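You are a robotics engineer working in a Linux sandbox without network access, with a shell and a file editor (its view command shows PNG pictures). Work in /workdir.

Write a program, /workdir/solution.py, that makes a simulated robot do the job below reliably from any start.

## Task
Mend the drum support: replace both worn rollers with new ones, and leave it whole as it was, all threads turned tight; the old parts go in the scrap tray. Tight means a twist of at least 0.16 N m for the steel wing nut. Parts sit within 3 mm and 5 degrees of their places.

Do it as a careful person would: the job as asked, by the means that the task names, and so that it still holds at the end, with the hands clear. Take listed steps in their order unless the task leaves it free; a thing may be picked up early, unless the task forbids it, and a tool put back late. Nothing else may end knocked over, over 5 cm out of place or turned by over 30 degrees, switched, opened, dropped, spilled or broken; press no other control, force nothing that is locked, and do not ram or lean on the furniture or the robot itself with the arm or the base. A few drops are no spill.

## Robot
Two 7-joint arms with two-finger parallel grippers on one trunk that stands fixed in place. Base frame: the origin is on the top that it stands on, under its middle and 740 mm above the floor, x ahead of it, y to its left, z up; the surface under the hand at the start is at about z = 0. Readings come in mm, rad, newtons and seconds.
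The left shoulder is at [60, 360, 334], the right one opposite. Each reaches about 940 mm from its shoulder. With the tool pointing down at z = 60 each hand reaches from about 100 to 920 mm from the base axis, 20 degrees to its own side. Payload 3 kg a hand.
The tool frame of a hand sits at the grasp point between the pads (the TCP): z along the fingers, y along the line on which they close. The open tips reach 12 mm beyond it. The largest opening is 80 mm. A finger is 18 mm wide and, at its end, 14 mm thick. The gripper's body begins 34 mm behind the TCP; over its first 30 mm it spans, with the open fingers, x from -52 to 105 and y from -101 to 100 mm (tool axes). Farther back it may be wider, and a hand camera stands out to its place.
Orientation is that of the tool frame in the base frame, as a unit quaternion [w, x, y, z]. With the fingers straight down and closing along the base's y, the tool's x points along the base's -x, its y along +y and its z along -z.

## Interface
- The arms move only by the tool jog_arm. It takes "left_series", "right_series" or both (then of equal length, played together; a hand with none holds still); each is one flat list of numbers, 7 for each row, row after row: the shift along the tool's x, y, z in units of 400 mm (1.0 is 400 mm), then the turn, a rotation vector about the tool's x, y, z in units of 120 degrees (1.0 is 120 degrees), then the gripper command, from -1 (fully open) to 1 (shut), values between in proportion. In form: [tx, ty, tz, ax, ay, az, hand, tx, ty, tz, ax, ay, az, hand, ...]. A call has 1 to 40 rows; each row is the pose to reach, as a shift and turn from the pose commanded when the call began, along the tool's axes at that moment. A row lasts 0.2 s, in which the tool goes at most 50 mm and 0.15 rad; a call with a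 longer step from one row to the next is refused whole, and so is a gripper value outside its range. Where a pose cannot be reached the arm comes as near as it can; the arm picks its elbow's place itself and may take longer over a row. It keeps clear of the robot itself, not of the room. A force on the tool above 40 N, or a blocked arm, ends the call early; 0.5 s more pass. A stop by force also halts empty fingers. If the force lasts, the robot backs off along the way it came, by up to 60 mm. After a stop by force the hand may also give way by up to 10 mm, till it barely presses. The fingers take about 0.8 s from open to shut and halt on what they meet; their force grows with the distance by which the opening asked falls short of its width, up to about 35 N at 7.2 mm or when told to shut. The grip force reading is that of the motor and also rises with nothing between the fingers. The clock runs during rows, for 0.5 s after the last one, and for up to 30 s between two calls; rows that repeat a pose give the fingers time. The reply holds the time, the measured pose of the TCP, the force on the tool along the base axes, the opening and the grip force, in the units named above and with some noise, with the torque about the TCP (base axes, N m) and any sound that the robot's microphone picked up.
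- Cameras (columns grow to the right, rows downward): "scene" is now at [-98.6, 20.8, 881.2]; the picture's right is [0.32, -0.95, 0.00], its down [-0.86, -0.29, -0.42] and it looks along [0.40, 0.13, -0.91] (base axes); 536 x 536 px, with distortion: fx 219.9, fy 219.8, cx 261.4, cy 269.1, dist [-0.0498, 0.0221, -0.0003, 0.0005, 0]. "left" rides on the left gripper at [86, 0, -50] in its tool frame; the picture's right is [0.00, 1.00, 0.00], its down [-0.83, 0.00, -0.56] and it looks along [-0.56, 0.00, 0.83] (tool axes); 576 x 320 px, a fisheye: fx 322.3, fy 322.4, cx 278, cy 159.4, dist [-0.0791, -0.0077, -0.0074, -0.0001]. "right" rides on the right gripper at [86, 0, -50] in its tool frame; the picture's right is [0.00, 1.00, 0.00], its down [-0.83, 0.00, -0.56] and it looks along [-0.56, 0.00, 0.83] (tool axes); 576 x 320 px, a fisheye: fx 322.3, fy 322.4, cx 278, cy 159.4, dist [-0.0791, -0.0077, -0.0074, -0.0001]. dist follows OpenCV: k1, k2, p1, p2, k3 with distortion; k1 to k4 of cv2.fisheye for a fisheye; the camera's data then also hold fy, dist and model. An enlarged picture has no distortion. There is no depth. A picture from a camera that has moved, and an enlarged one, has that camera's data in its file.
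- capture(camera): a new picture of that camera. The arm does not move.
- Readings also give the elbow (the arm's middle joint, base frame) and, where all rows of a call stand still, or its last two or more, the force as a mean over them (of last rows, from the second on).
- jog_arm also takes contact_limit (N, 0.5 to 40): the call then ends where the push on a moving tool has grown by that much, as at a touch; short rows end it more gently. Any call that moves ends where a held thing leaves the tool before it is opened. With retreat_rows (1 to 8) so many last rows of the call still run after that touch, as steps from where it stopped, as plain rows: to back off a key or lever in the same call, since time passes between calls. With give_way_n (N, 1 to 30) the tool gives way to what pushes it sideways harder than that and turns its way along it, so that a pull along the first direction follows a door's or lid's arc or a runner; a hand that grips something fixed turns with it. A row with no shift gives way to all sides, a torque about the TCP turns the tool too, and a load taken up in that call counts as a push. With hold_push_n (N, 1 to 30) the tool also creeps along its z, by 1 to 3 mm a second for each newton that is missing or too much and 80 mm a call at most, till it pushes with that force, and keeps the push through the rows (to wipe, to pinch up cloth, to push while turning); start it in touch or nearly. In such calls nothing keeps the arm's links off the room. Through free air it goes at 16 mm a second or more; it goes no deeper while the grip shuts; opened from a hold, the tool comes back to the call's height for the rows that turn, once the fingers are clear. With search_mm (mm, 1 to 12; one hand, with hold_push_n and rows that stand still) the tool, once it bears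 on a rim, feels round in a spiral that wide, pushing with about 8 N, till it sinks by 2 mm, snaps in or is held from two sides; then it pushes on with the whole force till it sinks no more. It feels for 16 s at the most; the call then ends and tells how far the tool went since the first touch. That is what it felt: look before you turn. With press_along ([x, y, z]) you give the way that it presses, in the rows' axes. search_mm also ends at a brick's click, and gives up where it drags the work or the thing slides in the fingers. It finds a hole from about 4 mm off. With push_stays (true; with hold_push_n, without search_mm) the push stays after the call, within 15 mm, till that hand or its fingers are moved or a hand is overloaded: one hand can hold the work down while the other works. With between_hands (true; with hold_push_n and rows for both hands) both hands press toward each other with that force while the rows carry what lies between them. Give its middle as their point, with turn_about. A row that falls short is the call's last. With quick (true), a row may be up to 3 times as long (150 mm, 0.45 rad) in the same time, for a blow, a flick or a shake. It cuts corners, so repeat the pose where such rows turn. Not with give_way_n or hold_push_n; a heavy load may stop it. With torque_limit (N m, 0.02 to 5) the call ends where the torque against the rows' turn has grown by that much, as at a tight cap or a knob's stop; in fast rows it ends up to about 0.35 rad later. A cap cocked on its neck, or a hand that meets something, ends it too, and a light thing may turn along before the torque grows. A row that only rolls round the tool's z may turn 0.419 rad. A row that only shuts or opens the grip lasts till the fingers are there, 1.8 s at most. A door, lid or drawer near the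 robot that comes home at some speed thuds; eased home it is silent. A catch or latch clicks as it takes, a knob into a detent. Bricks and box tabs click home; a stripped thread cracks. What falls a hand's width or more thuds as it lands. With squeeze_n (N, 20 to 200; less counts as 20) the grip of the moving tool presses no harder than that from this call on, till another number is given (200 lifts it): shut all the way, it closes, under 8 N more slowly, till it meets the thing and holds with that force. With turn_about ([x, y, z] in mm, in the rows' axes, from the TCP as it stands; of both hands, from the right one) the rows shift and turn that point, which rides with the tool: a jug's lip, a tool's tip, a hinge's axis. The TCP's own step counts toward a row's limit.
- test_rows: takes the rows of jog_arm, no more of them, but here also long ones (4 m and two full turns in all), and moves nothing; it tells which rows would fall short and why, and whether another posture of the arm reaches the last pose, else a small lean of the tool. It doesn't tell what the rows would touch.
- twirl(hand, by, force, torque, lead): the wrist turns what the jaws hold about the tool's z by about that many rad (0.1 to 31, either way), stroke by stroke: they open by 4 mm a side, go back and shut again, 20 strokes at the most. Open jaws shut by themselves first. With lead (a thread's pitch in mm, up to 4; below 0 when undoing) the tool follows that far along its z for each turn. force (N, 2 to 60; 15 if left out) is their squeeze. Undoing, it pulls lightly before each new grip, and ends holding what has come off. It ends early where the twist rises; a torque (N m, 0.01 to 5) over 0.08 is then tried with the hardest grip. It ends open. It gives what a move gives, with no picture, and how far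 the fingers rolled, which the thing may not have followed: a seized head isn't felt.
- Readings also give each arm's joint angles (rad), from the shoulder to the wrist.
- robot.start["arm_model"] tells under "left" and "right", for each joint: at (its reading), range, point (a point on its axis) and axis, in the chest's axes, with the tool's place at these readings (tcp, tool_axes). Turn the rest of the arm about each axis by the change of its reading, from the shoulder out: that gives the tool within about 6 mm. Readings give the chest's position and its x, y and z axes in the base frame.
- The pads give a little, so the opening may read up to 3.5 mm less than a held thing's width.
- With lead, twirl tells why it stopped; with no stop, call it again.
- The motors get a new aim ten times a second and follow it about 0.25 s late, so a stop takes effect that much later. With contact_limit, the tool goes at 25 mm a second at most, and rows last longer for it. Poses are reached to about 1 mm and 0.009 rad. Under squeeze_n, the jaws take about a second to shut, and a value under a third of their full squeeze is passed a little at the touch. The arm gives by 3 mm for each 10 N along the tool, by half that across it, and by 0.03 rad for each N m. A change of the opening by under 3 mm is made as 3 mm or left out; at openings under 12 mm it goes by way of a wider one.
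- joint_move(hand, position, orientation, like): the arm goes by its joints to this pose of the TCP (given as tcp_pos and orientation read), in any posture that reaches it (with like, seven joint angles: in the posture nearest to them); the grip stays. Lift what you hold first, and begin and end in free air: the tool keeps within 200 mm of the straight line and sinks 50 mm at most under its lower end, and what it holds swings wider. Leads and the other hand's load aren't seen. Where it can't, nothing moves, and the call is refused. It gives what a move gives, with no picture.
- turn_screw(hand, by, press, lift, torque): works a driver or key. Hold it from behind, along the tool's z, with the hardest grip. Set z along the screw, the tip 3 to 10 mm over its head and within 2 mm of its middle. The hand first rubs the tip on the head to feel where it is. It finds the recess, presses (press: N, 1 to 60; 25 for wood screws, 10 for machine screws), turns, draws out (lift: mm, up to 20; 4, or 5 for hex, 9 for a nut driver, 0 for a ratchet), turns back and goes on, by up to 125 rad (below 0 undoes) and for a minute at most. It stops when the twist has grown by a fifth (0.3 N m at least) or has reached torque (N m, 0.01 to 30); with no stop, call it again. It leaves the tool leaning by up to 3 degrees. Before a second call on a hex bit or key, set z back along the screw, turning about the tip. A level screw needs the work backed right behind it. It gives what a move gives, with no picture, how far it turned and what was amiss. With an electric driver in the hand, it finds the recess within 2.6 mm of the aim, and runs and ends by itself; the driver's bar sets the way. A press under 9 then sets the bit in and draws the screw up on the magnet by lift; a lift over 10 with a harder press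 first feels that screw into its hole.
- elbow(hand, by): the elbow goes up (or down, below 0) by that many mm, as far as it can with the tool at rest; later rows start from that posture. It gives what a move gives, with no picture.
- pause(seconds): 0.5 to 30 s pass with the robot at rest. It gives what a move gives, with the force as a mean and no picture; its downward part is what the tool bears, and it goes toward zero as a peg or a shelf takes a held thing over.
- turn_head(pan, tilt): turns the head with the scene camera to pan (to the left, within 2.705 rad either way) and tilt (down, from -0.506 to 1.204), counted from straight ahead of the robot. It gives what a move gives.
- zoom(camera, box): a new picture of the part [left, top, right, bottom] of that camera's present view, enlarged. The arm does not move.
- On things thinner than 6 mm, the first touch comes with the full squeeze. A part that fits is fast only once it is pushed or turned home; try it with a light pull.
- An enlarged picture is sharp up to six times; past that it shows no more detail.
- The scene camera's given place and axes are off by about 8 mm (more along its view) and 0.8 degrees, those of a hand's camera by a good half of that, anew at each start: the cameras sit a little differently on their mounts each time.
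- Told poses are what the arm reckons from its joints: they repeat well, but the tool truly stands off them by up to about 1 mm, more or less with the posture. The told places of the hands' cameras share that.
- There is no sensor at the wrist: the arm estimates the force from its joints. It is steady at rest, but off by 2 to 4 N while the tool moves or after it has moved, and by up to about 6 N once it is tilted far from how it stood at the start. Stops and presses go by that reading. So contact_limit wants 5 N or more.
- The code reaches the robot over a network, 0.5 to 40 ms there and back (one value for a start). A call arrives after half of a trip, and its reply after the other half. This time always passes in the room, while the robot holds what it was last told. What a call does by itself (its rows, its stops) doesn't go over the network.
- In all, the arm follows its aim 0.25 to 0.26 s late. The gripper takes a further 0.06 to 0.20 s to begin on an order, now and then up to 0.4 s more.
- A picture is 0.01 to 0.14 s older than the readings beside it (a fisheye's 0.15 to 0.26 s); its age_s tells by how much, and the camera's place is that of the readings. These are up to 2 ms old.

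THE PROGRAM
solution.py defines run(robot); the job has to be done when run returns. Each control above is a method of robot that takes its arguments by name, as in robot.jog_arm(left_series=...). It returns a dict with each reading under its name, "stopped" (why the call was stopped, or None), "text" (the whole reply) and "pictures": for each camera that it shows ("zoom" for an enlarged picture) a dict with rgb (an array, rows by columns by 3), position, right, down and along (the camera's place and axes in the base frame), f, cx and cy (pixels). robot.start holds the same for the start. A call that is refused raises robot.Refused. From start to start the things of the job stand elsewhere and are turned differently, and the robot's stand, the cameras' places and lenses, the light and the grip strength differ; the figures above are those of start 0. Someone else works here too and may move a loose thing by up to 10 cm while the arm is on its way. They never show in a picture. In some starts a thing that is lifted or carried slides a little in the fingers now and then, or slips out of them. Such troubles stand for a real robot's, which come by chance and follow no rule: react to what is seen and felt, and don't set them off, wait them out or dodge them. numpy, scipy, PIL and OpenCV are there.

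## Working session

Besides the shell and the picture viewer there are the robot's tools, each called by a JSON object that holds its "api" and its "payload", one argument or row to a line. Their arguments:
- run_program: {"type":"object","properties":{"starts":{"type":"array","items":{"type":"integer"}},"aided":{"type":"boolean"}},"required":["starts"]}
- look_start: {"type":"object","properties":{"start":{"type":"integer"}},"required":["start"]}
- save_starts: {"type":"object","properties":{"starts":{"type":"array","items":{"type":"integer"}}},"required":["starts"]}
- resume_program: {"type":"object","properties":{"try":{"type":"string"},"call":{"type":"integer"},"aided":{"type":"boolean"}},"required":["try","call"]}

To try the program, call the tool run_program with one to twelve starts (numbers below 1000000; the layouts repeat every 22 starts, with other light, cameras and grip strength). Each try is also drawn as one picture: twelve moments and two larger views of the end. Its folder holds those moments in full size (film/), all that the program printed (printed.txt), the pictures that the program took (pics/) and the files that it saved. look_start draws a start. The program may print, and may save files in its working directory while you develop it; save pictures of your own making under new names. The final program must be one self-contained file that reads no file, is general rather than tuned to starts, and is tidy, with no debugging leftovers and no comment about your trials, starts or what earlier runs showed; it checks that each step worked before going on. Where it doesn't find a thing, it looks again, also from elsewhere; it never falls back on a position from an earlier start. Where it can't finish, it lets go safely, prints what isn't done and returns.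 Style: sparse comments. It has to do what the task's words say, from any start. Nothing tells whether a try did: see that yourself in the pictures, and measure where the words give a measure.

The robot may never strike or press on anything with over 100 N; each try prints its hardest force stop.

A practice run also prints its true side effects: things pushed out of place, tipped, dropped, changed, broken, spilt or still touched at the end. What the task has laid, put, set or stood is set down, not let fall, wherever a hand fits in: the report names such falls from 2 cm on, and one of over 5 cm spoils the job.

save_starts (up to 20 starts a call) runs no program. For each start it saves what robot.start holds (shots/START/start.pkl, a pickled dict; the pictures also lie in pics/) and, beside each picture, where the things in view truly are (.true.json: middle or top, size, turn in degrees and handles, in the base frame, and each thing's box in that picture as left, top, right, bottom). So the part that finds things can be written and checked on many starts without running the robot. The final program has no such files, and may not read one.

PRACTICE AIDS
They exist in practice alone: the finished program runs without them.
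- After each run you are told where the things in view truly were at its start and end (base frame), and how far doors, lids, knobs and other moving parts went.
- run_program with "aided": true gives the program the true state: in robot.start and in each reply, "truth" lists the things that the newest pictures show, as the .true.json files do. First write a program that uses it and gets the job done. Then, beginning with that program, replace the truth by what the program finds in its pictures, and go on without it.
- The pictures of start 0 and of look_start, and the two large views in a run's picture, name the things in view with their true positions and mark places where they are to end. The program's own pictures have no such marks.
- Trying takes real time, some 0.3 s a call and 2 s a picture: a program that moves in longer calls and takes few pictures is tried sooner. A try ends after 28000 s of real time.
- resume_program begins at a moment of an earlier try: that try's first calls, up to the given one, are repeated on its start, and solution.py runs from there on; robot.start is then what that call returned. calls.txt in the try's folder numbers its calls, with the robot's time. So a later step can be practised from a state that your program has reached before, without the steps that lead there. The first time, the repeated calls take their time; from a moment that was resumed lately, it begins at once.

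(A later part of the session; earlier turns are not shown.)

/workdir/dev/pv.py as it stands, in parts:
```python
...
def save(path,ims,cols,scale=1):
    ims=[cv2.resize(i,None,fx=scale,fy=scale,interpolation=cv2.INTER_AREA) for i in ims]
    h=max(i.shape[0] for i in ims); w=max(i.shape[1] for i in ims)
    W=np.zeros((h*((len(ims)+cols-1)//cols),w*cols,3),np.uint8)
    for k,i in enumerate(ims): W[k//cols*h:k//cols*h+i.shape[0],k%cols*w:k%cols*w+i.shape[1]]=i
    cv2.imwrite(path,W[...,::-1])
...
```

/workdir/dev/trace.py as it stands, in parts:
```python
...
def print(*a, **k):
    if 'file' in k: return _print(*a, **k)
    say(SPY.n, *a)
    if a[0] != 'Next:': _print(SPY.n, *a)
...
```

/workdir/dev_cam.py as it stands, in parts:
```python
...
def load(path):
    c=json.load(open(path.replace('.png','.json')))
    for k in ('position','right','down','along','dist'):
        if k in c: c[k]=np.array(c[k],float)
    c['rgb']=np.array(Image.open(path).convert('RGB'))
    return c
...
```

```bash
cd /workdir && sed -n 2225,2332p solution.py; cat mont.py; python3 - <<'E'
from PIL import Image
import glob
ims=[]
for s in range(330,341):
    z=sorted(glob.glob(f'runs/070_start{s}/pics/*_zoom.png'),key=lambda p:int(p.split('/')[-1].split('_')[0]))
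    print(s,[ (p.split('/')[-1],Image.open(p).size) for p in z[-4:]])
E
```

```text
        """Move away what keeps the hands from a part. False if that would not help."""
        room = self.room
        near = [other for other in room.resting([part]) if other.solid()(part.points()).min() < 70]
        mounted = sorted(room.mounted(), key=lambda other: -other.place[2])
        groups = [[other] for other in near if other.post is None and depth < 2]
        if set(near) & set(mounted):
            groups.append(near + mounted)
        for group in groups:
            if any(next(self.hands.rough_ways(arm, part, group), None) for arm in room.arms):
                part.hemmed_in = True
                if len(group) > 1:
                    self.remove(mounted[0])
                else:
                    self.shift(group[0], depth + 1)
                return True
        return False

    def scrap(self, part):
        arm, kind = self.taker(part)
        if not self.hands.can_take(arm, part, kind):
            return self.shift(part)
        self.hands.take(arm, part, kind)
        self.hands.into_tray(arm, kind)

    def fit(self, part, post):
        hands, support, arm, kind = self.hands, self.room.support, self.worker, part.kind
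        if not hands.can_take(arm, part, kind):
            arm, there = self.room.other(arm), Part(kind, support.post(post) + UP * kind.seat, support.yaw, post)
            if kind is NUT or not (hands.can_take(arm, part, kind) and hands.can_take(arm, there, kind)):
                return self.shift(part)
        hands.take(arm, part, kind)
        if kind is NUT:
            hands.screw_on(arm, part, post)
        else:
            hands.put_on(arm, part, post)

    def check(self):
        """Look over the finished work."""
        room, eyes = self.room, self.eyes
        if not (eyes.whole(self.worker) or eyes.whole(room.other(self.worker))):
            raise Trouble("the support does not look as it should")
        for part in self.worn:
            arm = eyes.visit_tray()
            if part.standing and not eyes.spot(arm, part, 12):
                eyes.find(part)
            part.done = room.tray.holds(part.centre)
        self.checked = all(part.done for part in self.worn)

    def steps(self):
        """What is still to do, in its order."""
        room = self.room
        for part in room.parts:
            if part.lost:
                yield Step(f"find the {part.kind.name}", partial(self.eyes.find, part))
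            elif part.post is None and not part.done and (part.place[2] > 1 or part.hemmed_in or not part.standing):
                yield Step(f"stand the {part.kind.name} on the table", partial(self.shift, part))
        lowest = min([part.place[2] for part in room.mounted() if not part.done], default=np.inf)
        for part in sorted(room.mounted(), key=lambda part: -part.place[2]):
            if not part.done or part.place[2] > lowest + 3:
                yield Step(f"take off the {part.kind.name}", partial(self.remove, part))
        for part in self.worn:
            if not part.done:
                yield Step("put the worn roller in the scrap tray", partial(self.scrap, part))
        for part, post in self.fittings:
            if not part.done:
                yield Step(f"fit the {part.kind.name}", partial(self.fit, part, post))
        if not self.checked:
            yield Step("check the work", self.check)

    def work(self):
        self.prepare()
        setbacks = 0
        for _ in range(70):
            step = next(self.steps(), None)
            if step is None:
                return
            print("Next:", step.text)
            try:
                step.action()
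            except Setback as setback:
                print("Setback:", setback)
                setbacks += 1
                if setbacks == 14:
                    break
                for arm in self.room.arms * 2:
                    with suppress(Setback):
                        self.hands.free(arm)
        raise Trouble("too much has gone wrong")

    def withdraw(self):
        for action in (self.hands.free, self.room.park):
            for arm in self.room.arms:
                try:
                    action(arm)
                except Trouble as trouble:
                    print("While withdrawing:", trouble)


def run(robot):
    job = Job(robot)
    try:
        job.work()
        print("The drum support is mended.")
    except (Trouble, robot.Refused) as trouble:
        print(f"Stopped: {trouble}.")
        print("Not done:", "; ".join(step.text for step in job.steps()) if job.fittings else "the whole job")
    if job.room.support:
        job.withdraw()
import sys
from PIL import Image
out=sys.argv[1]; nc=int(sys.argv[2]); sc=float(sys.argv[3]); fs=sys.argv[4:]
ims=[Image.open(f).convert('RGB') for f in fs]
ims=[im.resize((int(im.width*sc),int(im.height*sc)),Image.LANCZOS) for im in ims]
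w=max(i.width for i in ims);h=max(i.height for i in ims)
W=Image.new('RGB',(w*nc,h*((len(ims)+nc-1)//nc)))
for i,im in enumerate(ims): W.paste(im,((i%nc)*w,(i//nc)*h))
W.save(out)
330 [('933_zoom.png', (576, 576)), ('937_zoom.png', (576, 576)), ('942_zoom.png', (576, 576)), ('946_zoom.png', (576, 576))]
331 [('635_zoom.png', (576, 576)), ('640_zoom.png', (576, 576)), ('646_zoom.png', (576, 576)), ('650_zoom.png', (576, 576))]
332 [('635_zoom.png', (576, 576)), ('642_zoom.png', (576, 576)), ('649_zoom.png', (576, 576)), ('653_zoom.png', (576, 576))]
333 [('645_zoom.png', (576, 576)), ('651_zoom.png', (576, 576)), ('657_zoom.png', (576, 576)), ('661_zoom.png', (576, 576))]
334 [('683_zoom.png', (576, 576)), ('688_zoom.png', (576, 576)), ('694_zoom.png', (576, 576)), ('698_zoom.png', (576, 576))]
335 [('674_zoom.png', (576, 576)), ('679_zoom.png', (576, 576)), ('685_zoom.png', (576, 576)), ('689_zoom.png', (576, 576))]
336 [('660_zoom.png', (576, 576)), ('666_zoom.png', (576, 576)), ('672_zoom.png', (576, 576)), ('676_zoom.png', (576, 576))]
337 [('687_zoom.png', (576, 576)), ('692_zoom.png', (576, 576)), ('698_zoom.png', (576, 576)), ('702_zoom.png', (576, 576))]
338 [('646_zoom.png', (576, 576)), ('651_zoom.png', (576, 576)), ('657_zoom.png', (576, 576)), ('661_zoom.png', (576, 576))]
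339 [('877_zoom.png', (576, 576)), ('882_zoom.png', (576, 576)), ('888_zoom.png', (576, 576)), ('892_zoom.png', (576, 576))]
340 [('647_zoom.png', (576, 576)), ('650_zoom.png', (576, 576)), ('656_zoom.png', (576, 576)), ('662_zoom.png', (576, 576))]
```

```bash
cd /workdir && python3 - <<'E'
from PIL import Image, ImageDraw
import glob
ims=[]
for s in range(330,341):
    z=sorted(glob.glob(f'runs/070_start{s}/pics/*_zoom.png'),key=lambda p:int(p.split('/')[-1].split('_')[0]))
    for p in z[-4:-2]:
        im=Image.open(p).convert('RGB').resize((320,320),Image.LANCZOS)
        ImageDraw.Draw(im).text((4,4),f'{s} {p.split("/")[-1]}',fill=(255,0,0))
        ims.append(im)
W=Image.new('RGB',(320*6,320*4))
for i,im in enumerate(ims): W.paste(im,((i%6)*320,(i//6)*320))
W.save('/tmp/ends070.png')
E
```

```text
(no output)
```

View /tmp/ends070.png

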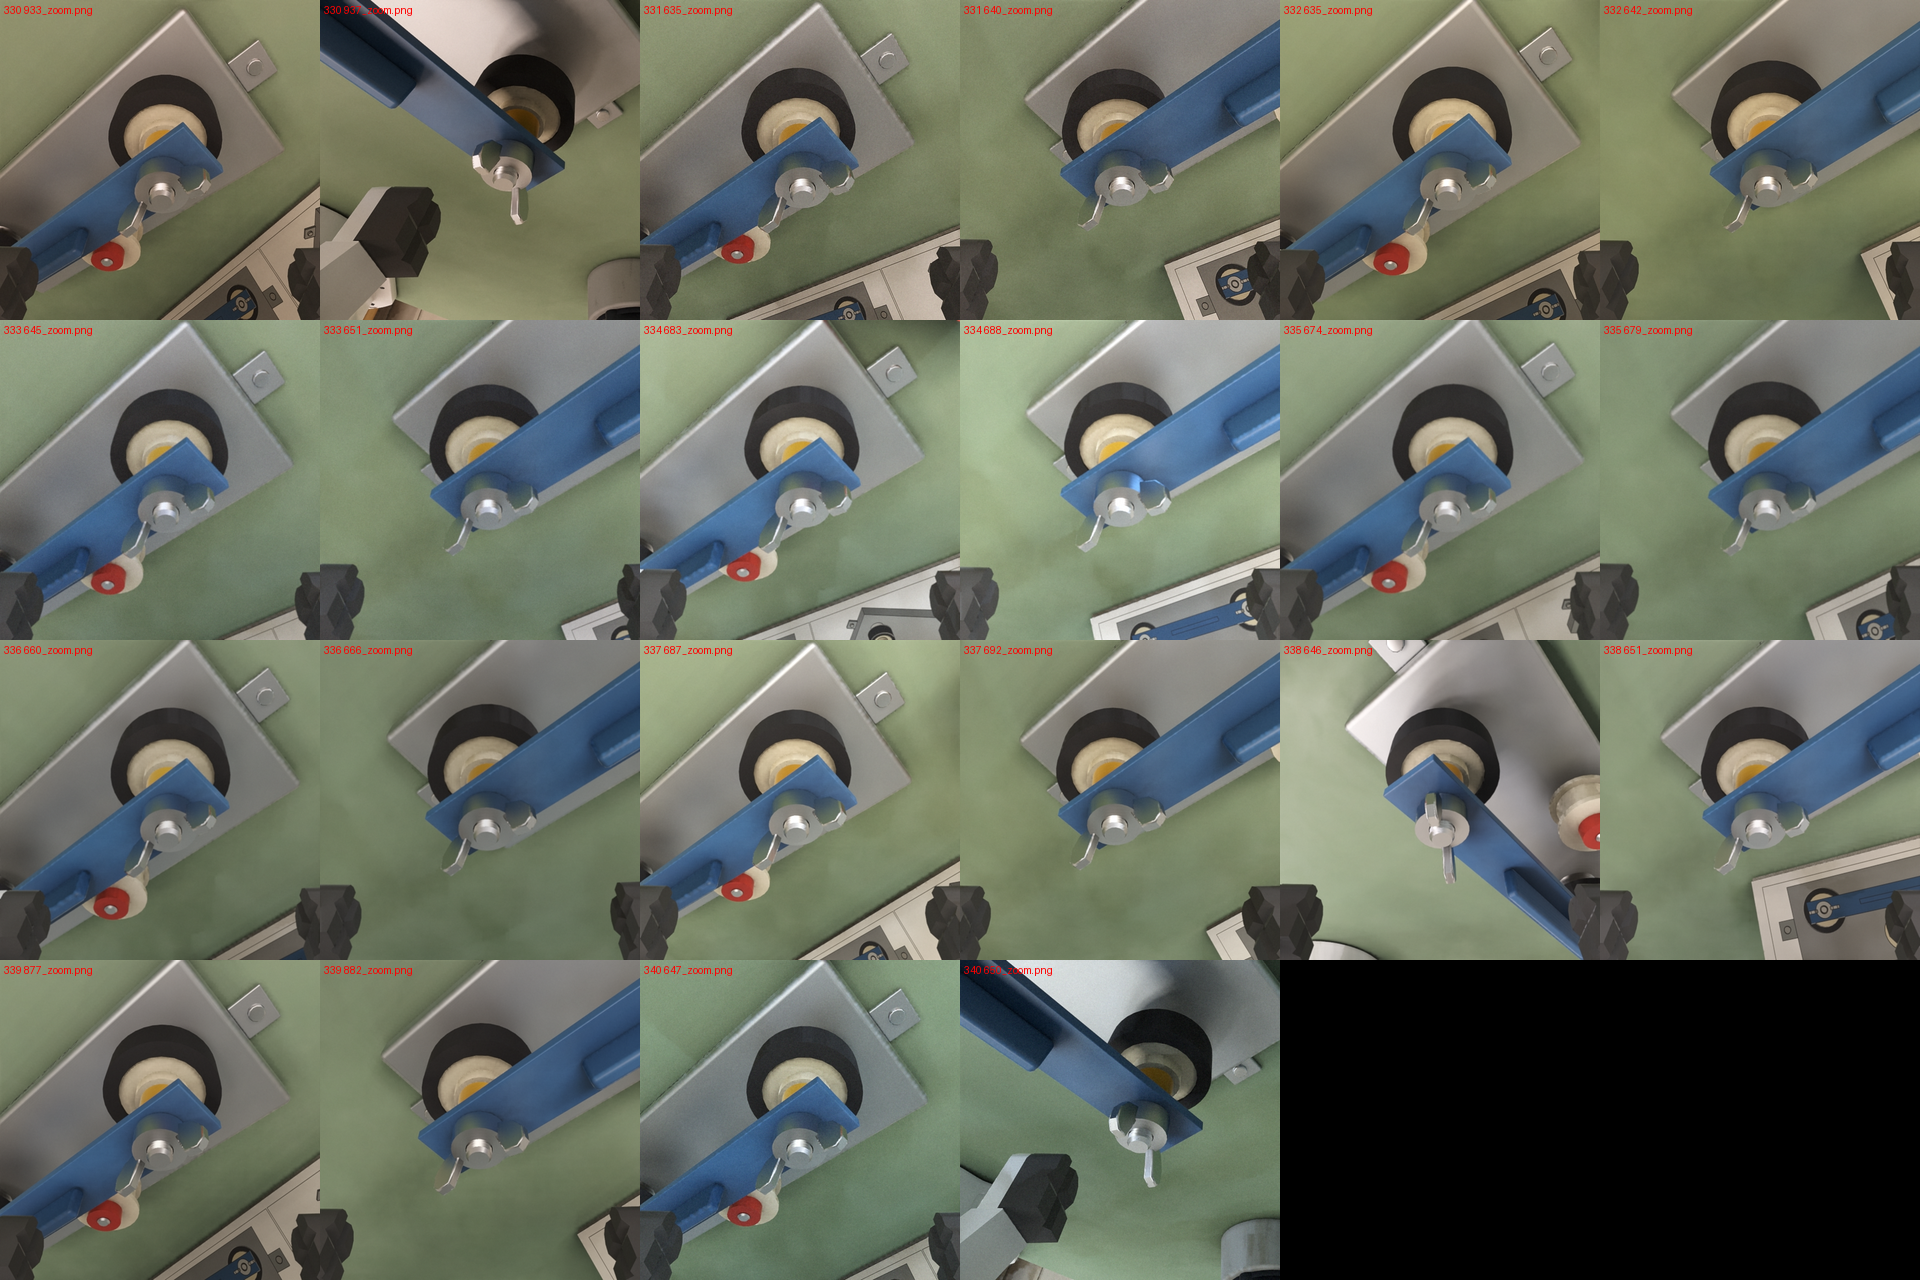

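```bash
cd /workdir && grep -n "def screw_on\|def turn_nut\|def tighten\|def run_down\|def unscrew" solution.py; awk '/def turn_nut/{f=1} f{print NR": "$0; n++} n>175{exit}' solution.py
```

```text
2058:    def turn_nut(arm, yaw, **options):
2077:    def unscrew(self, arm, nut):
2094:    def screw_on(self, arm, nut, post):
2058:     def turn_nut(arm, yaw, **options):
2059:         """Roll the hand to yaw, following the thread. True if nothing stopped it."""
2060:         nut, before = arm.load, arm.pose[3]
2061:         free = arm.move(arm.pose + (yaw - before) * np.array([0, 0, THREAD_PITCH / (2 * PI), 1, 0]), **options)
2062:         turned = arm.pose[3] - before
2063:         nut.stand(nut.place + UP * turned * THREAD_PITCH / (2 * PI), nut.yaw + turned)
2064:         return free
2065: 
2066:     def swing_back(self, arm, yaw):
2067:         """Let go of the nut, roll to yaw and grip it again."""
2068:         pose = stances(arm.load.place, NUT, [yaw])[0]
2069:         rows = np.vstack([arm.pose, between(arm.pose, pose, 5, 0.4)])
2070:         half = len(rows) // 2 + 1
2071:         openings = [56] * (len(rows) - half + 1) + [0]
2072:         if not (arm.play(rows[:half], 56) and arm.play([*rows[half:], pose, pose], openings)):
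2073:             raise Setback("the hand was stopped at a wing nut")
2074:         self.confirm_load(arm)
2075:         arm.attach(arm.load)
2076: 
2077:     def unscrew(self, arm, nut):
2078:         nut.place = at_height(arm.support.post(nut.post), nut.place[2])
2079:         pose, start = self.over_nut(arm, nut.place, nut.yaw + FLAT, 56)
2080:         arm.move(at_height(pose, pose[2] + 24), step=12)
2081:         self.grasp(arm, nut, pose)
2082:         for stroke in range(20):
2083:             if nut.place[2] > NUT.seat + 7:
2084:                 pose, z = arm.pose, arm.tcp[2]
2085:                 arm.move(at_height(pose, pose[2] + 4), rest=2)
2086:                 if arm.tcp[2] - z > 2.2:
2087:                     return
2088:                 arm.move(pose)
2089:             if stroke:
2090:                 self.swing_back(arm, start)
2091:             self.turn_nut(arm, start + PI, turn=0.39 if stroke else 0.2, torque_limit=1.2)
2092:         raise Setback("a wing nut does not come off")
2093: 
2094:     def screw_on(self, arm, nut, post):
2095:         place = arm.support.post(post)
2096:         grip = arm.support.yaw + arm.pose[3] - nut.yaw
2097:         pose, start = self.over_nut(arm, place + UP * NUT.seat, grip)
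2098:         self.thread(arm, place, NUT.seat + 9, pose[3])
2099:         nut.stand(place + UP * (NUT.seat + 9), arm.support.yaw)
2100:         nut.post, stalls = post, 0
2101:         while nut.place[2] > NUT.seat - 3 and stalls < 3:
2102:             left = nut.place[2] - NUT.seat
2103:             if self.turn_nut(arm, start, turn=0.39 if left > 1.6 else 0.06, torque_limit=0.8):
2104:                 self.confirm_load(arm)
2105:                 self.swing_back(arm, start + PI)
2106:             elif nut.place[2] < NUT.seat + 1:
2107:                 nut.done = True
2108:                 return self.release(arm, 56)
2109:             else:
2110:                 stalls += 1
2111:         raise Setback("a wing nut does not come tight")
2112: 
2113:     # ---- the scrap tray
2114: 
2115:     def tray_poses(self, arm, kind):
2116:         """Poses for standing a roller, held in that way, in a free end of the tray."""
2117:         tray = self.room.tray
2118:         inside = [part for part in self.room.resting() if tray.holds(part.centre)]
2119:         offsets = [-38, -34, -30, 30, 34, 38] if inside else [-35, 35]
2120:         spots = tray.centre + grid(offsets, [0], [Tray.FLOOR]) @ spin(tray.yaw).T
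2121:         space = clearance([tray.solid()] + [part.solid() for part in inside], spots[:, None] + WORN.shape.points)
2122:         poses = [stances(spot, kind, np.arange(-5.0, 5.0, PI / 36)) for spot in spots]
2123:         space = np.repeat(space, len(poses[0]))
2124:         roomy = space > 2
2125:         return self.room.rank(arm, np.vstack(poses)[roomy], WORN.width + 8, bonus=3 * np.minimum(space[roomy], 8))
2126: 
2127:     def into_tray(self, arm, kind):
2128:         room, part = self.room, arm.load
2129:         for _ in range(4):
2130:             tray = room.tray
2131:             pose = room.travel(arm, self.tray_poses(arm, kind))
2132:             if not self.eyes.spot_tray(self.eyes.cameras.capture(arm)):
2133:                 self.set_aside(arm, [(arm, kind)])
2134:                 return self.eyes.visit_tray()
2135:             if flat_distance(room.tray.centre, tray.centre) < 2 and abs(wrap(room.tray.yaw - tray.yaw, PI)) < 0.03:
2136:                 self.eyes.held(arm)
2137:                 pose[:3] += footing(pose, kind) - arm.carried(pose)[0]
2138:                 self.set_down(arm, pose, Tray.FLOOR, WORN.width + 8)
2139:                 part.done = not part.lost
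2140:                 return
2141:         raise Setback("the scrap tray does not keep still")
2142: 
2143: 
2144: # ---------------------------------------------------------------- the job
2145: 
2146: Step = namedtuple("Step", "text action")
2147: 
2148: 
2149: class Job:
2150:     def __init__(self, robot):
2151:         self.room = Room([Arm(robot, "left"), Arm(robot, "right")])
2152:         self.eyes = Eyes(robot, self.room)
2153:         self.hands = Hands(self.room, self.eyes)
2154:         self.worker, self.checked = None, False
2155:         self.worn, self.fittings = [], []
2156: 
2157:     def prepare(self):
2158:         room, eyes = self.room, self.eyes
2159:         eyes.survey()
2160:         far, near = sorted(room.arms, key=lambda arm: -flat_distance(room.support.centre, arm.chain.shoulder))
2161:         eyes.first_look(far)
2162:         eyes.gauge(far)
2163:         eyes.align(far.support)
2164:         yaws = eyes.gauge(near)
2165:         support = room.support = near.support
2166:         nuts = [Part(NUT, support.post(i) + UP * NUT.seat, yaws[i], i) for i in (0, 1)]
2167:         bar = Part(BAR, support.centre + UP * BAR.seat, support.yaw, 0.5)
2168:         sleeves = [Part(SLEEVE, support.post(i) + UP * SLEEVE.seat, 0.0, i) for i in (0, 1)]
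2169:         self.worn = [Part(WORN, support.post(i) + UP * WORN.seat, 0.0, i) for i in (0, 1)]
2170:         new = [Part(NEW, place) for place in eyes.rollers]
2171:         room.parts = [*nuts, bar, *sleeves, *self.worn, *new]
2172:         self.fittings = [*zip(new, (0, 1)), *zip(sleeves, (0, 1)), (bar, 0.5), *zip(nuts, (0, 1))]
2173:         eyes.visit_tray()
2174:         self.worker = max(room.arms, key=lambda arm: self.fitness(arm, new))
2175: 
2176:     def fitness(self, arm, new):
2177:         """How much of the job this arm can do alone."""
2178:         hands, posts = self.hands, [self.room.support.post(i) for i in (0, 1)]
2179:         turns = min(np.ptp(hands.roll_range(arm, post)) for post in posts) > 1.25 * PI
2180:         fetches = sum(hands.can_take(arm, part, NEW) for part in new)
2181:         scraps = len(hands.tray_poses(arm, upright(WORN))) > 0
2182:         return 100 * turns + fetches + 2 * scraps - flat_distance(np.array(posts), arm.chain.shoulder).max() / 300
2183: 
2184:     def taker(self, part):
2185:         """The arm that is to put the part in its place, and the way in which it holds it."""
2186:         if part.kind is not WORN:
2187:             return self.worker, part.kind
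2188:         arms = self.worker, self.room.other(self.worker)
2189:         ways = [(arm, WORN._replace(lean=lean)) for lean in (0.0, 0.42) for arm in arms]
2190:         return next((way for way in ways if len(self.hands.tray_poses(*way))), ways[0])
2191: 
2192:     # ---- steps
2193: 
2194:     def remove(self, part):
2195:         taker = self.taker(part)
2196:         self.hands.take(self.worker, part, part.kind)
2197:         self.hands.set_aside(self.worker, [taker])
2198: 
2199:     def shift(self, part, depth=0):
2200:         """Move a loose part to where its taker can have it, turning it toward upright."""
2201:         hands, taker = self.hands, self.taker(part)
2202:         arms = taker[0], self.room.other(taker[0])
2203:         for arm in arms:
2204:             for kind in (upright(part.kind), part.kind):
2205:                 if hands.can_take(arm, part, kind):
2206:                     hands.take(arm, part, kind)
2207:                     return hands.set_aside(arm, [taker])
2208:         on_side = part.kind is BAR and part.axes[2, 2] < 0.3 and part.points()[:, 2].max() < 33
2209:         if on_side and any(hands.tip_back(arm, part) for arm in arms):
2210:             return self.eyes.inspect(part, part.centre, 16)
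2211:         for arm in arms:
2212:             if hands.take_rough(arm, part):
2213:                 hands.set_aside(arm, [taker])
2214:                 part.lost = True
2215:                 return self.eyes.inspect(part, part.centre, 16)
2216:         if part.kind is WORN and self.room.tray.holds(part.centre):
2217:             part.done = True
2218:         elif not self.make_room(part, depth):
2219:             if part.kind in (WORN, NEW) or not any(hands.drag(arm, part) for arm in arms):
2220:                 if part.hemmed_in:
2221:                     raise Trouble(f"no hand can get at the {part.kind.name}")
2222:                 part.hemmed_in = True
2223: 
2224:     def make_room(self, part, depth):
2225:         """Move away what keeps the hands from a part. False if that would not help."""
2226:         room = self.room
2227:         near = [other for other in room.resting([part]) if other.solid()(part.points()).min() < 70]
2228:         mounted = sorted(room.mounted(), key=lambda other: -other.place[2])
2229:         groups = [[other] for other in near if other.post is None and depth < 2]
2230:         if set(near) & set(mounted):
2231:             groups.append(near + mounted)
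2232:         for group in groups:
2233:             if any(next(self.hands.rough_ways(arm, part, group), None) for arm in room.arms):
```

```bash
cd /workdir && cat runs/064_start319/solution.py | tail -70; cat runs/064_start319/printed.txt | tail -30; echo ----; cat runs/065_start319/printed.txt | tail -30; for s in 330 338 340 331; do echo == $s; grep -n twirl runs/070_start$s/calls.txt | tail -14 | tr '\n' ';'; echo; tail -1 runs/070_start$s/calls.txt; done
```

```text
def versus(part):
    t = truth_of(part.kind, part.centre)
    own = f"{R(part.centre)} tilt {math.degrees(math.acos(min(1, part.axes[2, 2]))):.0f}"
    return own + (f" err {R(part.centre - t['centre'])} true tilt {t['tilt']}" if t else '')

def wrap_method(cls, name, after):
    f = cls.__dict__[name]; static = isinstance(f, staticmethod); f = f.__func__ if static else f
    def g(*a, **k):
        r = f(*a, **k); after(r, *a, **k); return r
    setattr(cls, name, staticmethod(g) if static else g)

def wrap_function(name, after):
    f = globals()[name]
    def g(*a, **k):
        r = f(*a, **k); after(r, *a, **k); return r
    globals()[name] = g

def _view(r, self, picture, arm):
    if 'SPY' in globals() and hasattr(self, 'first'):
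        LOG.append(dict(n=SPY.n, arm=arm and arm.name, tcp=arm and arm.tcp.tolist(), axes=arm and arm.axes.tolist(), width=arm and arm.width, error=self.errors.get(arm, np.zeros(6)).tolist(), truth=SPY.truth))
        json.dump(LOG, open('log.json', 'w'))
wrap_method(Cameras, 'view', _view)
wrap_function('locate', lambda r, views, sw, *a: say('  locate', sw[0][0], round(r[0], 2), R(r[1][:2], 0), round(math.degrees(r[2]))))
wrap_function('calibrate', lambda r, *a: say('  calibrate', SPY.n, R(r[0].centre), R(r[1][:3]), R(np.degrees(r[1][3:]), 2), round(r[2], 2)))
wrap_function('match', lambda r, *a, **k: _STATE.update(score=round(r[0][0], 2)))
wrap_function('tinted', lambda r, *a, **k: _STATE.update(tint=round(float(r), 2)))
wrap_function('fit_edges', lambda r, *a, **k: _STATE.update(edges=round(r[1], 2)))
wrap_method(Eyes, 'gauge', lambda r, s, arm: say('  nut yaws', R(np.degrees(wrap(np.array(r) - arm.support.yaw, PI)))))
wrap_method(Eyes, 'spot_tray', lambda r, s, *a: say('  tray', SPY.n, r, _STATE.get('score'), R(s.room.tray.centre[:2]), round(math.degrees(s.room.tray.yaw), 1)))
wrap_method(Eyes, 'spot', lambda r, s, arm, part, play: say('  spot', SPY.n, r, _STATE['score'], _STATE['tint'], versus(part)))
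wrap_method(Eyes, 'held', lambda r, s, arm: say('  held', SPY.n, _STATE['score'], R((arm.load.place - arm.aim) @ spin(arm.pose[3]) + UP * arm.load.kind.grip), versus(arm.load)))
wrap_method(Eyes, 'is_bare', lambda r, *a: r or say('  NOT BARE', SPY.n))
wrap_method(Eyes, 'whole', lambda r, *a: say('  whole', SPY.n, r, _STATE['edges'], _STATE['tint']))
wrap_method(Eyes, 'examine', lambda r, s, views, part, c, play, pitch: say('  examine', SPY.n, len(views), R(c, 0), 'credit', round(r[0], 2), R(r[2] + r[1] @ part.kind.shape.middle, 0), 'tilt', round(math.degrees(math.acos(min(1, r[1][2, 2]))))))
wrap_method(Eyes, 'inspect', lambda r, s, part, *a: say('  inspect', SPY.n, r, versus(part), 'post', part.post))
wrap_method(Hands, 'lower', lambda r, arm, z: say('  lower', SPY.n, round(r, 1)))
wrap_method(Hands, 'close_on', lambda r, s, arm, part, pose, *a: say('  closed', SPY.n, arm.name, R(pose, 2), arm.width))
wrap_method(Hands, 'screw_on', lambda r, s, arm, nut, post: say('  tight at', SPY.n, round(nut.place[2], 2)))
_print, _run = print, run
def print(*a, **k):
    if 'file' in k: return _print(*a, **k)
    say(SPY.n, *a)
    if a[0] != 'Next:': _print(SPY.n, *a)
def run(robot):
    global SPY
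    SPY = Spy(robot)
    return (globals().get('experiment') or _run)(SPY)

def swing(arm):
    _, _, pivots, _ = (v[0] for v in arm.chain.forward(arm.joints[None]))
    q, ok = arm.chain.joints_for(arm.pose[None]); model = arm.chain.forward(q)[2][0]
    return np.linalg.norm(pivots[3] - model[3]), pivots[3]
def _swing(r, arm, reply):
    if 'SPY' not in globals() or not hasattr(arm, 'pose') or not hasattr(arm, 'opening'): return
    keep = arm.pose, arm.aim, arm.aim_axes; arm.resync(); d, e = swing(arm); pose = arm.pose; arm.pose, arm.aim, arm.aim_axes = keep
    last = _STATE.get(('swing', arm.name), 0); _STATE['swing', arm.name] = d
    if abs(d - last) > 60: say('  swing', SPY.n, arm.name, round(last), '->', round(d), 'elbow', R(e, 0), 'pose', R(pose, 1), 'j', R(arm.joints, 1))
wrap_method(Arm, 'read', _swing)
wrap_method(Room, 'unwind', lambda r, s, arm: say('  UNWIND', SPY.n, arm.name, R(arm.pose, 1), R(arm.joints, 1)))
def experiment(robot):
    arm = Arm(robot, 'left'); arm.opening = 0
    def show():
        r = robot.pause(seconds=1.0); arm.read(r)
        yaw = math.atan2(arm.axes[1, 1], arm.axes[0, 1])
        t = truth_of(NUT, arm.tcp) if robot.capture(camera='left') else None
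        return f"{math.degrees(yaw):.0f}/{r['left_wrist_torque'][2]:.2f}/{arm.width}/{t and t.get('turn', t.get('yaw'))}"
    out = [show()]
    for k in range(24):
        arm.move(arm.pose + (0, 0, 0, 0.06, 0), rest=1); out.append(show())
    _print('hand yaw/Tz/width/nut yaw:', ' '.join(out))
hand yaw/Tz/width/nut yaw: -116/0.44/21.1/-162.0 -112/-0.03/20.8/-162.0 -109/-0.01/20.8/-162.0 -105/0.04/20.5/-162.0 -102/0.14/20.1/-162.0 -98/0.24/19.8/-162.0 -95/0.01/19.8/-162.0 -92/-0.19/19.8/-161.0 -89/-0.13/19.8/-157.0 -85/-0.30/19.8/-154.0 -82/0.01/19.8/-151.0 -78/0.02/19.8/-147.0 -75/0.03/19.8/-144.0 -71/0.12/19.8/-140.0 -68/-0.02/19.8/-137.0 -64/-0.01/19.8/-133.0 -61/0.01/19.8/-130.0 -58/-0.02/19.8/-126.0 -54/0.02/19.8/-123.0 -50/0.05/19.8/-119.0 -47/0.07/19.8/-116.0 -44/0.04/19.8/-112.0 -40/0.00/19.8/-109.0 -37/0.08/19.8/-105.0 -33/0.11/19.8/-102.0
----
held at the stop: Tz 0.482 +- 0.007 nut -163.0
open: Tz 0.056 +- 0.001 nut -162.0
undoing, Tz/width/nut yaw: 0.36/19.8/-162.0 0.23/19.8/-162.0 0.20/19.8/-162.0 0.13/19.8/-162.0 0.00/19.8/-162.0 -0.12/19.8/-162.0 -0.10/19.8/-162.0 -0.14/19.8/-162.0 -0.10/19.8/-161.0 -0.15/19.8/-161.0 -0.27/19.8/-160.0 -0.26/19.8/-159.0 -0.29/19.8/-158.0 -0.14/19.8/-158.0 -0.10/19.8/-157.0 -0.22/19.8/-156.0 -0.25/19.8/-155.0 -0.24/19.8/-155.0 -0.28/19.8/-154.0 -0.12/19.8/-153.0 -0.14/19.8/-152.0 -0.11/19.8/-151.0
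open: Tz 0.113 +- 0.001
== 330

885 1420.6 s jog_arm
== 338

607 1029.2 s jog_arm
== 340

611 1020.7 s jog_arm
== 331

597 1007.7 s jog_arm
```

```bash
cd /workdir && tail -22 runs/065_start319/solution.py; echo; head -5 runs/065_start319/calls.txt; echo; grep -n "def release" -A14 solution.py; grep -n "def over_nut" -A22 solution.py; echo; awk '$1>=500' runs/070_start340/calls.txt | awk '{printf "%s:%s:%s ", $1,$2,$4} END{print ""}'
```

```text
def experiment(robot):
    arm = Arm(robot, 'left'); arm.opening = 0
    def torque(n=12):
        T = []
        for _ in range(n):
            r = robot.pause(seconds=0.5); T.append(r['left_wrist_torque'][2])
        arm.read(r)
        return np.mean(T), np.std(T) / math.sqrt(n)
    def yaw():
        robot.capture(camera='left'); t = truth_of(NUT, arm.tcp)
        return t and t.get('turn', t.get('yaw'))
    _print('held at the stop: Tz %.3f +- %.3f' % torque(30), 'nut', yaw())
    arm.grip(56)
    _print('open: Tz %.3f +- %.3f' % torque(30), 'nut', yaw())
    arm.move(arm.pose + (0, 0, 0, 0.3, 0), rest=2); arm.grip(0)
    out = []
    for k in range(22):
        out.append('%.2f/%s/%s' % (torque()[0], arm.width, yaw()))
        arm.move(arm.pose + (0, 0, 0, 0.015, 0), rest=1)
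    _print('undoing, Tz/width/nut yaw:', ' '.join(out))
    arm.grip(56)
    _print('open: Tz %.3f +- %.3f' % torque(30))

1 1.2 s test_rows
2 3.3 s jog_arm
3 3.3 s test_rows
4 5.4 s jog_arm
5 7.5 s jog_arm

1911:    def release(arm, opening):
1912-        arm.load = None
1913-        arm.grip(opening)
1914-        arm.move(at_height(arm.pose, arm.pose[2] + 24), step=8)
1915-        arm.move(at_height(arm.pose, max(CRUISE, arm.pose[2])))
1916-
1917-    @staticmethod
1918-    def lower(arm, z):
1919-        """Lower the held part till it bears. Return how far above z that was."""
1920-        for _ in range(4):
1921-            before = arm.pose[2]
1922-            if not arm.feel_down(z - 5) or arm.pose[2] < z + 2.5 or arm.pose[2] > before - 2.2:
1923-                break
1924-            arm.move(at_height(arm.pose, arm.pose[2] + 1.5))
1925-        arm.stopped = None
2046:    def over_nut(self, arm, place, grip_yaw, opening=None):
2047-        """Go over a post at that yaw or its opposite. Return the pose, and where a half turn through it begins."""
2048-        low, high = self.roll_range(arm, place)
2049-        starts = np.arange(low, high - PI, 0.02)
2050-        into = (grip_yaw - starts) % PI
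2051-        margin = np.minimum(starts - low, high - PI - starts)
2052-        scores = np.minimum(margin, 0.4) + np.minimum(into, 1.7) - 3 * np.maximum(into - 2.9, 0)
2053-        order = np.argsort(-scores)
2054-        pose = self.room.travel(arm, stances(place, NUT, (starts + into)[order]), opening)
2055-        return pose, starts[order][np.abs((starts + into)[order] - pose[3]) < 0.01][0]
2056-
2057-    @staticmethod
2058-    def turn_nut(arm, yaw, **options):
2059-        """Roll the hand to yaw, following the thread. True if nothing stopped it."""
2060-        nut, before = arm.load, arm.pose[3]
2061-        free = arm.move(arm.pose + (yaw - before) * np.array([0, 0, THREAD_PITCH / (2 * PI), 1, 0]), **options)
2062-        turned = arm.pose[3] - before
2063-        nut.stand(nut.place + UP * turned * THREAD_PITCH / (2 * PI), nut.yaw + turned)
2064-        return free
2065-
2066-    def swing_back(self, arm, yaw):
2067-        """Let go of the nut, roll to yaw and grip it again."""
2068-        pose = stances(arm.load.place, NUT, [yaw])[0]

500:798.0:jog_arm 501:800.5:jog_arm 502:803.2:jog_arm 503:811.7:jog_arm 504:814.9:jog_arm 505:817.2:jog_arm 506:819.8:jog_arm 507:828.3:jog_arm 508:831.4:jog_arm 509:833.8:jog_arm 510:836.5:jog_arm 511:842.8:jog_arm 512:844.1:jog_arm 513:845.2:jog_arm 514:846.0:jog_arm 515:846.4:test_rows 516:848.3:jog_arm 517:851.0:jog_arm 518:851.9:elbow 519:851.9:zoom 520:854.3:jog_arm 521:854.3:zoom 522:855.9:jog_arm 523:858.4:jog_arm 524:859.5:jog_arm 525:861.9:jog_arm 526:862.7:elbow 527:862.8:test_rows 528:865.7:jog_arm 529:865.7:zoom 530:867.2:jog_arm 531:868.8:jog_arm 532:869.5:jog_arm 533:870.6:jog_arm 534:874.0:jog_arm 535:874.7:jog_arm 536:875.9:jog_arm 537:877.5:jog_arm 538:879.6:jog_arm 539:882.1:jog_arm 540:884.3:jog_arm 541:885.1:jog_arm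 542:887.5:jog_arm 543:890.0:jog_arm 544:892.1:jog_arm 545:892.9:jog_arm 546:895.2:jog_arm 547:898.0:jog_arm 548:900.1:jog_arm 549:900.8:jog_arm 550:903.2:jog_arm 551:905.9:jog_arm 552:908.2:jog_arm 553:909.0:jog_arm 554:911.3:jog_arm 555:914.1:jog_arm 556:916.2:jog_arm 557:916.9:jog_arm 558:919.1:jog_arm 559:921.6:jog_arm 560:923.8:jog_arm 561:924.5:jog_arm 562:926.4:jog_arm 563:929.2:jog_arm 564:931.3:jog_arm 565:932.0:jog_arm 566:934.4:jog_arm 567:937.1:jog_arm 568:939.3:jog_arm 569:940.0:jog_arm 570:942.6:jog_arm 571:945.3:jog_arm 572:947.4:jog_arm 573:948.2:jog_arm 574:950.5:jog_arm 575:953.1:jog_arm 576:955.3:jog_arm 577:956.0:jog_arm 578:958.5:jog_arm 579:961.0:jog_arm 580:969.5:jog_arm 581:972.7:jog_arm 582:975.0:jog_arm 583:977.8:jog_arm 584:986.7:jog_arm 585:989.5:jog_arm 586:990.8:jog_arm 587:991.9:jog_arm 588:992.6:jog_arm 589:992.9:test_rows 590:994.3:jog_arm 591:998.4:jog_arm 592:998.4:zoom 593:998.8:test_rows 594:1002.5:jog_arm 595:1002.5:zoom 596:1003.0:test_rows 597:1005.1:jog_arm 598:1007.2:jog_arm 599:1008.0:elbow 600:1008.1:capture 601:1008.3:zoom 602:1009.5:elbow 603:1009.6:test_rows 604:1010.7:jog_arm 605:1011.5:elbow 606:1011.6:capture 607:1011.8:zoom 608:1012.8:elbow 609:1012.9:test_rows 610:1016.8:jog_arm 611:1020.7:jog_arm 
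```

```bash
cd /workdir && cp runs/065_start319/solution.py solution.py && md5sum solution.py final_059.py
```

```text
75ec86c6397bd13456883101c49d4db6  solution.py
0c51e351b25af1be1768e60fc099f33c  final_059.py
```

{"api": "resume_program", "payload": {
  "try": "070_start340",
  "call": 511,
  "aided": true
}}

```text
start 340: the program ran to its end; ended at 1232 s after 404 calls; force stops 0; side effects: none; picture: runs/071_start340/film.png
truly, at the start (base frame, mm): new roller middle [376.0, 27.0, 15.0], turned 106.0 degrees; spacer sleeve middle [407.0, 244.0, 67.0], turned -135.0 degrees; new roller middle [103.0, 143.0, 15.0], turned -107.0 degrees; spacer sleeve middle [279.0, 117.0, 67.0], turned -135.0 degrees; tie bar middle [343.0, 180.0, 86.0], turned -135.0 degrees; idler pulley middle [375.0, 148.0, 37.0], turned -135.0 degrees; steel wing nut middle [407.0, 244.0, 92.0], turned -135.0 degrees; steel wing nut middle [279.0, 117.0, 92.0], turned -135.0 degrees; pulley clip middle [375.0, 148.0, 52.0], turned -135.0 degrees; worn roller middle [407.0, 244.0, 43.0], turned -135.0 degrees; worn roller middle [279.0, 117.0, 43.0], turned -135.0 degrees; drum scrap top [438.0, 424.0, 4.0], turned -135.0 degrees; drum support leaflet middle [611.0, -7.0, 133.0], turned -127.0 degrees; scrap tray middle [438.0, 424.0, 18.0], turned -135.0 degrees
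truly, at the end (base frame, mm): new roller middle [280.0, 117.0, 43.0], turned 76.0 degrees; new roller middle [407.0, 244.0, 43.0], turned -107.0 degrees; tie bar middle [343.0, 180.0, 86.0], turned -134.0 degrees; idler pulley middle [375.0, 148.0, 37.0], turned -135.0 degrees; steel wing nut middle [407.0, 244.0, 92.0], turned -124.0 degrees; steel wing nut middle [235.0, -32.0, 11.0], turned -68.0 degrees; pulley clip middle [375.0, 148.0, 52.0], turned -135.0 degrees; worn roller middle [465.0, 450.0, 19.0], turned -87.0 degrees; worn roller middle [419.0, 402.0, 19.0], turned -127.0 degrees; drum scrap top [438.0, 424.0, 4.0], turned -135.0 degrees; scrap tray middle [438.0, 424.0, 18.0], turned -135.0 degrees; drum support leaflet middle [611.0, -7.0, 133.0], turned -127.0 degrees
held at the stop: Tz 0.679 +- 0.002 nut -136.0
open: Tz 0.087 +- 0.001 nut -136.0
undoing, Tz/width/nut yaw: 0.30/20.0/-136.0 0.23/19.9/-136.0 0.31/19.8/-136.0 0.13/19.8/-136.0 0.15/19.8/-136.0 0.05/19.8/-135.0 -0.08/19.8/-135.0 -0.09/19.8/-135.0 -0.07/19.8/-135.0 -0.04/19.8/-134.0 -0.04/19.8/-134.0 -0.03/19.8/-133.0 -0.04/19.8/-132.0 -0.03/19.8/-132.0 -0.06/19.8/-131.0 -0.05/19.8/-130.0 -0.06/19.8/-129.0 -0.06/19.8/-129.0 -0.10/19.8/-128.0 -0.11/19.8/-127.0 -0.08/19.8/-126.0 -0.12/19.8/-125.0
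open: Tz 0.031 +- 0.001
```

{"api": "resume_program", "payload": {
  "try": "070_start340",
  "call": 585,
  "aided": true
}}

```text
start 340: the program ran to its end; ended at 1378 s after 404 calls; force stops 0; side effects: none; picture: runs/072_start340/film.png
truly, at the start (base frame, mm): new roller middle [376.0, 27.0, 15.0], turned 106.0 degrees; spacer sleeve middle [407.0, 244.0, 67.0], turned -135.0 degrees; new roller middle [103.0, 143.0, 15.0], turned -107.0 degrees; spacer sleeve middle [279.0, 117.0, 67.0], turned -135.0 degrees; tie bar middle [343.0, 180.0, 86.0], turned -135.0 degrees; idler pulley middle [375.0, 148.0, 37.0], turned -135.0 degrees; steel wing nut middle [407.0, 244.0, 92.0], turned -135.0 degrees; steel wing nut middle [279.0, 117.0, 92.0], turned -135.0 degrees; pulley clip middle [375.0, 148.0, 52.0], turned -135.0 degrees; worn roller middle [407.0, 244.0, 43.0], turned -135.0 degrees; worn roller middle [279.0, 117.0, 43.0], turned -135.0 degrees; drum scrap top [438.0, 424.0, 4.0], turned -135.0 degrees; drum support leaflet middle [611.0, -7.0, 133.0], turned -127.0 degrees; scrap tray middle [438.0, 424.0, 18.0], turned -135.0 degrees
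truly, at the end (base frame, mm): new roller middle [280.0, 117.0, 43.0], turned 76.0 degrees; new roller middle [407.0, 244.0, 43.0], turned -107.0 degrees; spacer sleeve middle [279.0, 117.0, 67.0], turned -165.0 degrees; tie bar middle [343.0, 180.0, 86.0], turned -134.0 degrees; idler pulley middle [375.0, 148.0, 37.0], turned -135.0 degrees; steel wing nut middle [407.0, 244.0, 92.0], turned -136.0 degrees; steel wing nut middle [279.0, 117.0, 92.0], turned -147.0 degrees; pulley clip middle [375.0, 148.0, 52.0], turned -135.0 degrees; worn roller middle [465.0, 450.0, 19.0], turned -87.0 degrees; worn roller middle [419.0, 402.0, 19.0], turned -127.0 degrees; drum scrap top [438.0, 424.0, 4.0], turned -135.0 degrees; drum support leaflet middle [611.0, -7.0, 133.0], turned -127.0 degrees; scrap tray middle [438.0, 424.0, 18.0], turned -135.0 degrees
held at the stop: Tz 0.736 +- 0.003 nut -158.0
open: Tz 0.129 +- 0.001 nut -158.0
undoing, Tz/width/nut yaw: 0.25/20.0/-158.0 0.25/20.0/-158.0 0.32/19.8/-158.0 0.16/19.8/-158.0 0.10/19.8/-158.0 -0.03/19.8/-158.0 -0.10/19.8/-158.0 -0.16/19.8/-158.0 -0.21/19.8/-158.0 -0.12/19.8/-157.0 -0.09/19.8/-157.0 -0.10/19.8/-156.0 -0.17/19.8/-155.0 -0.15/19.8/-155.0 -0.20/19.8/-154.0 -0.18/19.8/-153.0 -0.22/19.8/-152.0 -0.23/19.8/-151.0 -0.20/19.8/-150.0 -0.20/19.8/-150.0 -0.15/19.8/-149.0 -0.09/19.8/-148.0
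open: Tz 0.112 +- 0.001
```

```bash
cd /workdir && cp final_059.py solution.py && md5sum solution.py
```

```text
0c51e351b25af1be1768e60fc099f33c  solution.py
```

```bash
cd /workdir && ls; ls *.md notes* 2>/dev/null; awk '$1<=110' runs/070_start340/calls.txt | awk '{printf "%s:%s:%s ", $1,$2,$4} END{print ""}'; grep -n "def grasp" -A22 solution.py; grep -n "def close_on" -A22 solution.py; grep -n "def truth_of" -A16 runs/065_start319/solution.py; grep -n "^NUT\|^FLAT\|^THREAD_PITCH" solution.py; f=$(ls shots/*/pics/*scene*.true.json | head -1); python3 -c "
import json,sys
d=json.load(open('$f'))
d=d if isinstance(d,list) else d.get('things',d)
for t in d:
    if 'nut' in str(t): print(t)
"
```

```text
__pycache__
build.sh
dev
dev_cam.py
final_059.py
mont.py
pics
runs
shots
solution.py
src
src_v1
src_v2
src_v3
src_v4
src_v5
src_v6
start0
tools_layouts.py
1:1.4:test_rows 2:3.1:jog_arm 3:3.2:test_rows 4:5.3:jog_arm 5:7.4:jog_arm 6:7.5:capture 7:7.5:zoom 8:7.6:zoom 9:7.7:zoom 10:7.7:zoom 11:11.6:test_rows 12:13.9:jog_arm 13:16.3:jog_arm 14:17.1:elbow 15:17.1:capture 16:21.1:elbow 17:21.1:test_rows 18:23.3:jog_arm 19:23.3:zoom 20:23.5:test_rows 21:27.2:jog_arm 22:28.2:elbow 23:32.0:jog_arm 24:33.2:elbow 25:33.2:zoom 26:34.2:elbow 27:34.3:test_rows 28:36.4:jog_arm 29:37.3:elbow 30:37.3:zoom 31:38.3:elbow 32:38.4:test_rows 33:42.1:jog_arm 34:45.8:jog_arm 35:45.8:zoom 36:50.8:test_rows 37:53.1:jog_arm 38:55.5:jog_arm 39:55.6:test_rows 40:58.0:jog_arm 41:59.0:elbow 42:61.3:jog_arm 43:62.6:elbow 44:62.6:zoom 45:62.8:test_rows 46:66.5:jog_arm 47:70.3:jog_arm 48:70.3:zoom 49:70.5:test_rows 50:72.7:jog_arm 51:72.7:zoom 52:72.9:test_rows 53:76.3:jog_arm 54:77.1:elbow 55:80.5:jog_arm 56:81.6:elbow 57:81.7:zoom 58:84.7:elbow 59:84.8:test_rows 60:87.5:jog_arm 61:87.5:capture 62:88.3:test_rows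 63:90.2:jog_arm 64:91.1:jog_arm 65:92.9:jog_arm 66:94.0:jog_arm 67:94.9:jog_arm 68:97.4:jog_arm 69:99.8:jog_arm 70:101.9:jog_arm 71:102.7:jog_arm 72:105.0:jog_arm 73:107.9:jog_arm 74:110.1:jog_arm 75:110.8:jog_arm 76:113.2:jog_arm 77:115.7:jog_arm 78:117.8:jog_arm 79:118.6:jog_arm 80:120.9:jog_arm 81:123.5:jog_arm 82:125.7:jog_arm 83:126.4:jog_arm 84:128.8:jog_arm 85:131.2:jog_arm 86:133.3:jog_arm 87:134.0:jog_arm 88:136.5:jog_arm 89:139.4:jog_arm 90:141.6:jog_arm 91:142.3:jog_arm 92:144.6:jog_arm 93:147.0:jog_arm 94:149.1:jog_arm 95:149.8:jog_arm 96:152.2:jog_arm 97:154.7:jog_arm 98:156.9:jog_arm 99:157.6:jog_arm 100:160.0:jog_arm 101:162.5:jog_arm 102:164.6:jog_arm 103:165.4:jog_arm 104:167.7:jog_arm 105:170.2:jog_arm 106:172.3:jog_arm 107:173.1:jog_arm 108:174.2:jog_arm 109:174.9:jog_arm 110:177.3:jog_arm 
1754:    def grasp(self, arm, part, pose):
1755-        kind = part.kind
1756-        self.close_on(arm, part, pose, kind.width, 2.5)
1757-        askew = pose[3] - part.yaw
1758-        square = wrap(askew - FLAT, PI / 4) if kind is NUT else wrap(askew, PI) * (kind is BAR)
1759-        part.stand(footing(pose, kind), part.yaw + square)
1760-        arm.attach(part)
1761-
1762-    @staticmethod
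1763-    def lift(arm, **options):
1764-        """Raise the held part clear of everything."""
1765-        part = arm.load
1766-        hang = -(arm.load_points() @ arm.aim_axes[2]).min()
1767-        clear = at_height(arm.pose, max(hover(arm.pose)[2], STUD_TOP + 14 + hang))
1768-        if not arm.move(clear, step=8 if part.post is not None else 15, **options):
1769-            raise Setback(f"the {part.kind.name} does not come up: {arm.stopped}")
1770-        part.post = None
1771-
1772-    def take(self, arm, part, kind):
1773-        self.room.engage(arm)
1774-        if part.post is None:
1775-            self.take_loose(arm, part, kind)
1776-        elif kind is NUT:
1741:    def close_on(self, arm, part, pose, width, play):
1742-        """Come down to the pose and shut the jaws on a part of about that width."""
1743-        opening = arm.opening
1744-        part.lost, part.done = True, False
1745-        if arm.feel_down(pose[2], step=4, limit=8):
1746-            self.room.snags[arm].append(pose)
1747-            raise Setback(f"the hand met something on its way down to the {part.kind.name}")
1748-        arm.grip(0)
1749-        if abs(arm.width - width) > play or arm.width < 2.5:
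1750-            arm.grip(opening)
1751-            raise Setback(f"the jaws missed the {part.kind.name}")
1752-        part.lost = part.hemmed_in = False
1753-
1754-    def grasp(self, arm, part, pose):
1755-        kind = part.kind
1756-        self.close_on(arm, part, pose, kind.width, 2.5)
1757-        askew = pose[3] - part.yaw
1758-        square = wrap(askew - FLAT, PI / 4) if kind is NUT else wrap(askew, PI) * (kind is BAR)
1759-        part.stand(footing(pose, kind), part.yaw + square)
1760-        arm.attach(part)
1761-
1762-    @staticmethod
1763-    def lift(arm, **options):
2366:def truth_of(kind, near):
2367-    T = [t for t in (SPY.truth or []) if t['name'] == NAMES[kind.name] and 'centre' in t]
2368-    return min(T, key=lambda t: np.linalg.norm(np.array(t['centre']) - near), default=None)
2369-
2370-def versus(part):
2371-    t = truth_of(part.kind, part.centre)
2372-    own = f"{R(part.centre)} tilt {math.degrees(math.acos(min(1, part.axes[2, 2]))):.0f}"
2373-    return own + (f" err {R(part.centre - t['centre'])} true tilt {t['tilt']}" if t else '')
2374-
2375-def wrap_method(cls, name, after):
2376-    f = cls.__dict__[name]; static = isinstance(f, staticmethod); f = f.__func__ if static else f
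2377-    def g(*a, **k):
2378-        r = f(*a, **k); after(r, *a, **k); return r
2379-    setattr(cls, name, staticmethod(g) if static else g)
2380-
2381-def wrap_function(name, after):
2382-    f = globals()[name]
24:THREAD_PITCH = 1.5
26:FLAT = PI / 8  # between a nut's wings and the flats of its hub
285:NUT = Kind("wing nut", nut_shape(), "steel", 22.0, 22.0, 14.5, 19.7, 48.0, 0.0, 81.0, False)
{'name': 'steel wing nut', 'centre': [407.0, 244.0, 92.0], 'size': [43.0, 22.0, 22.0], 'yaw': -135.0, 'tilt': 0, 'foot_top_z': [81.0, 103.0], 'box': [250, 227, 255, 236]}
{'name': 'steel wing nut', 'centre': [279.0, 117.0, 92.0], 'size': [43.0, 22.0, 22.0], 'yaw': -135.0, 'tilt': 0, 'foot_top_z': [81.0, 103.0], 'box': [269, 261, 275, 270]}
```

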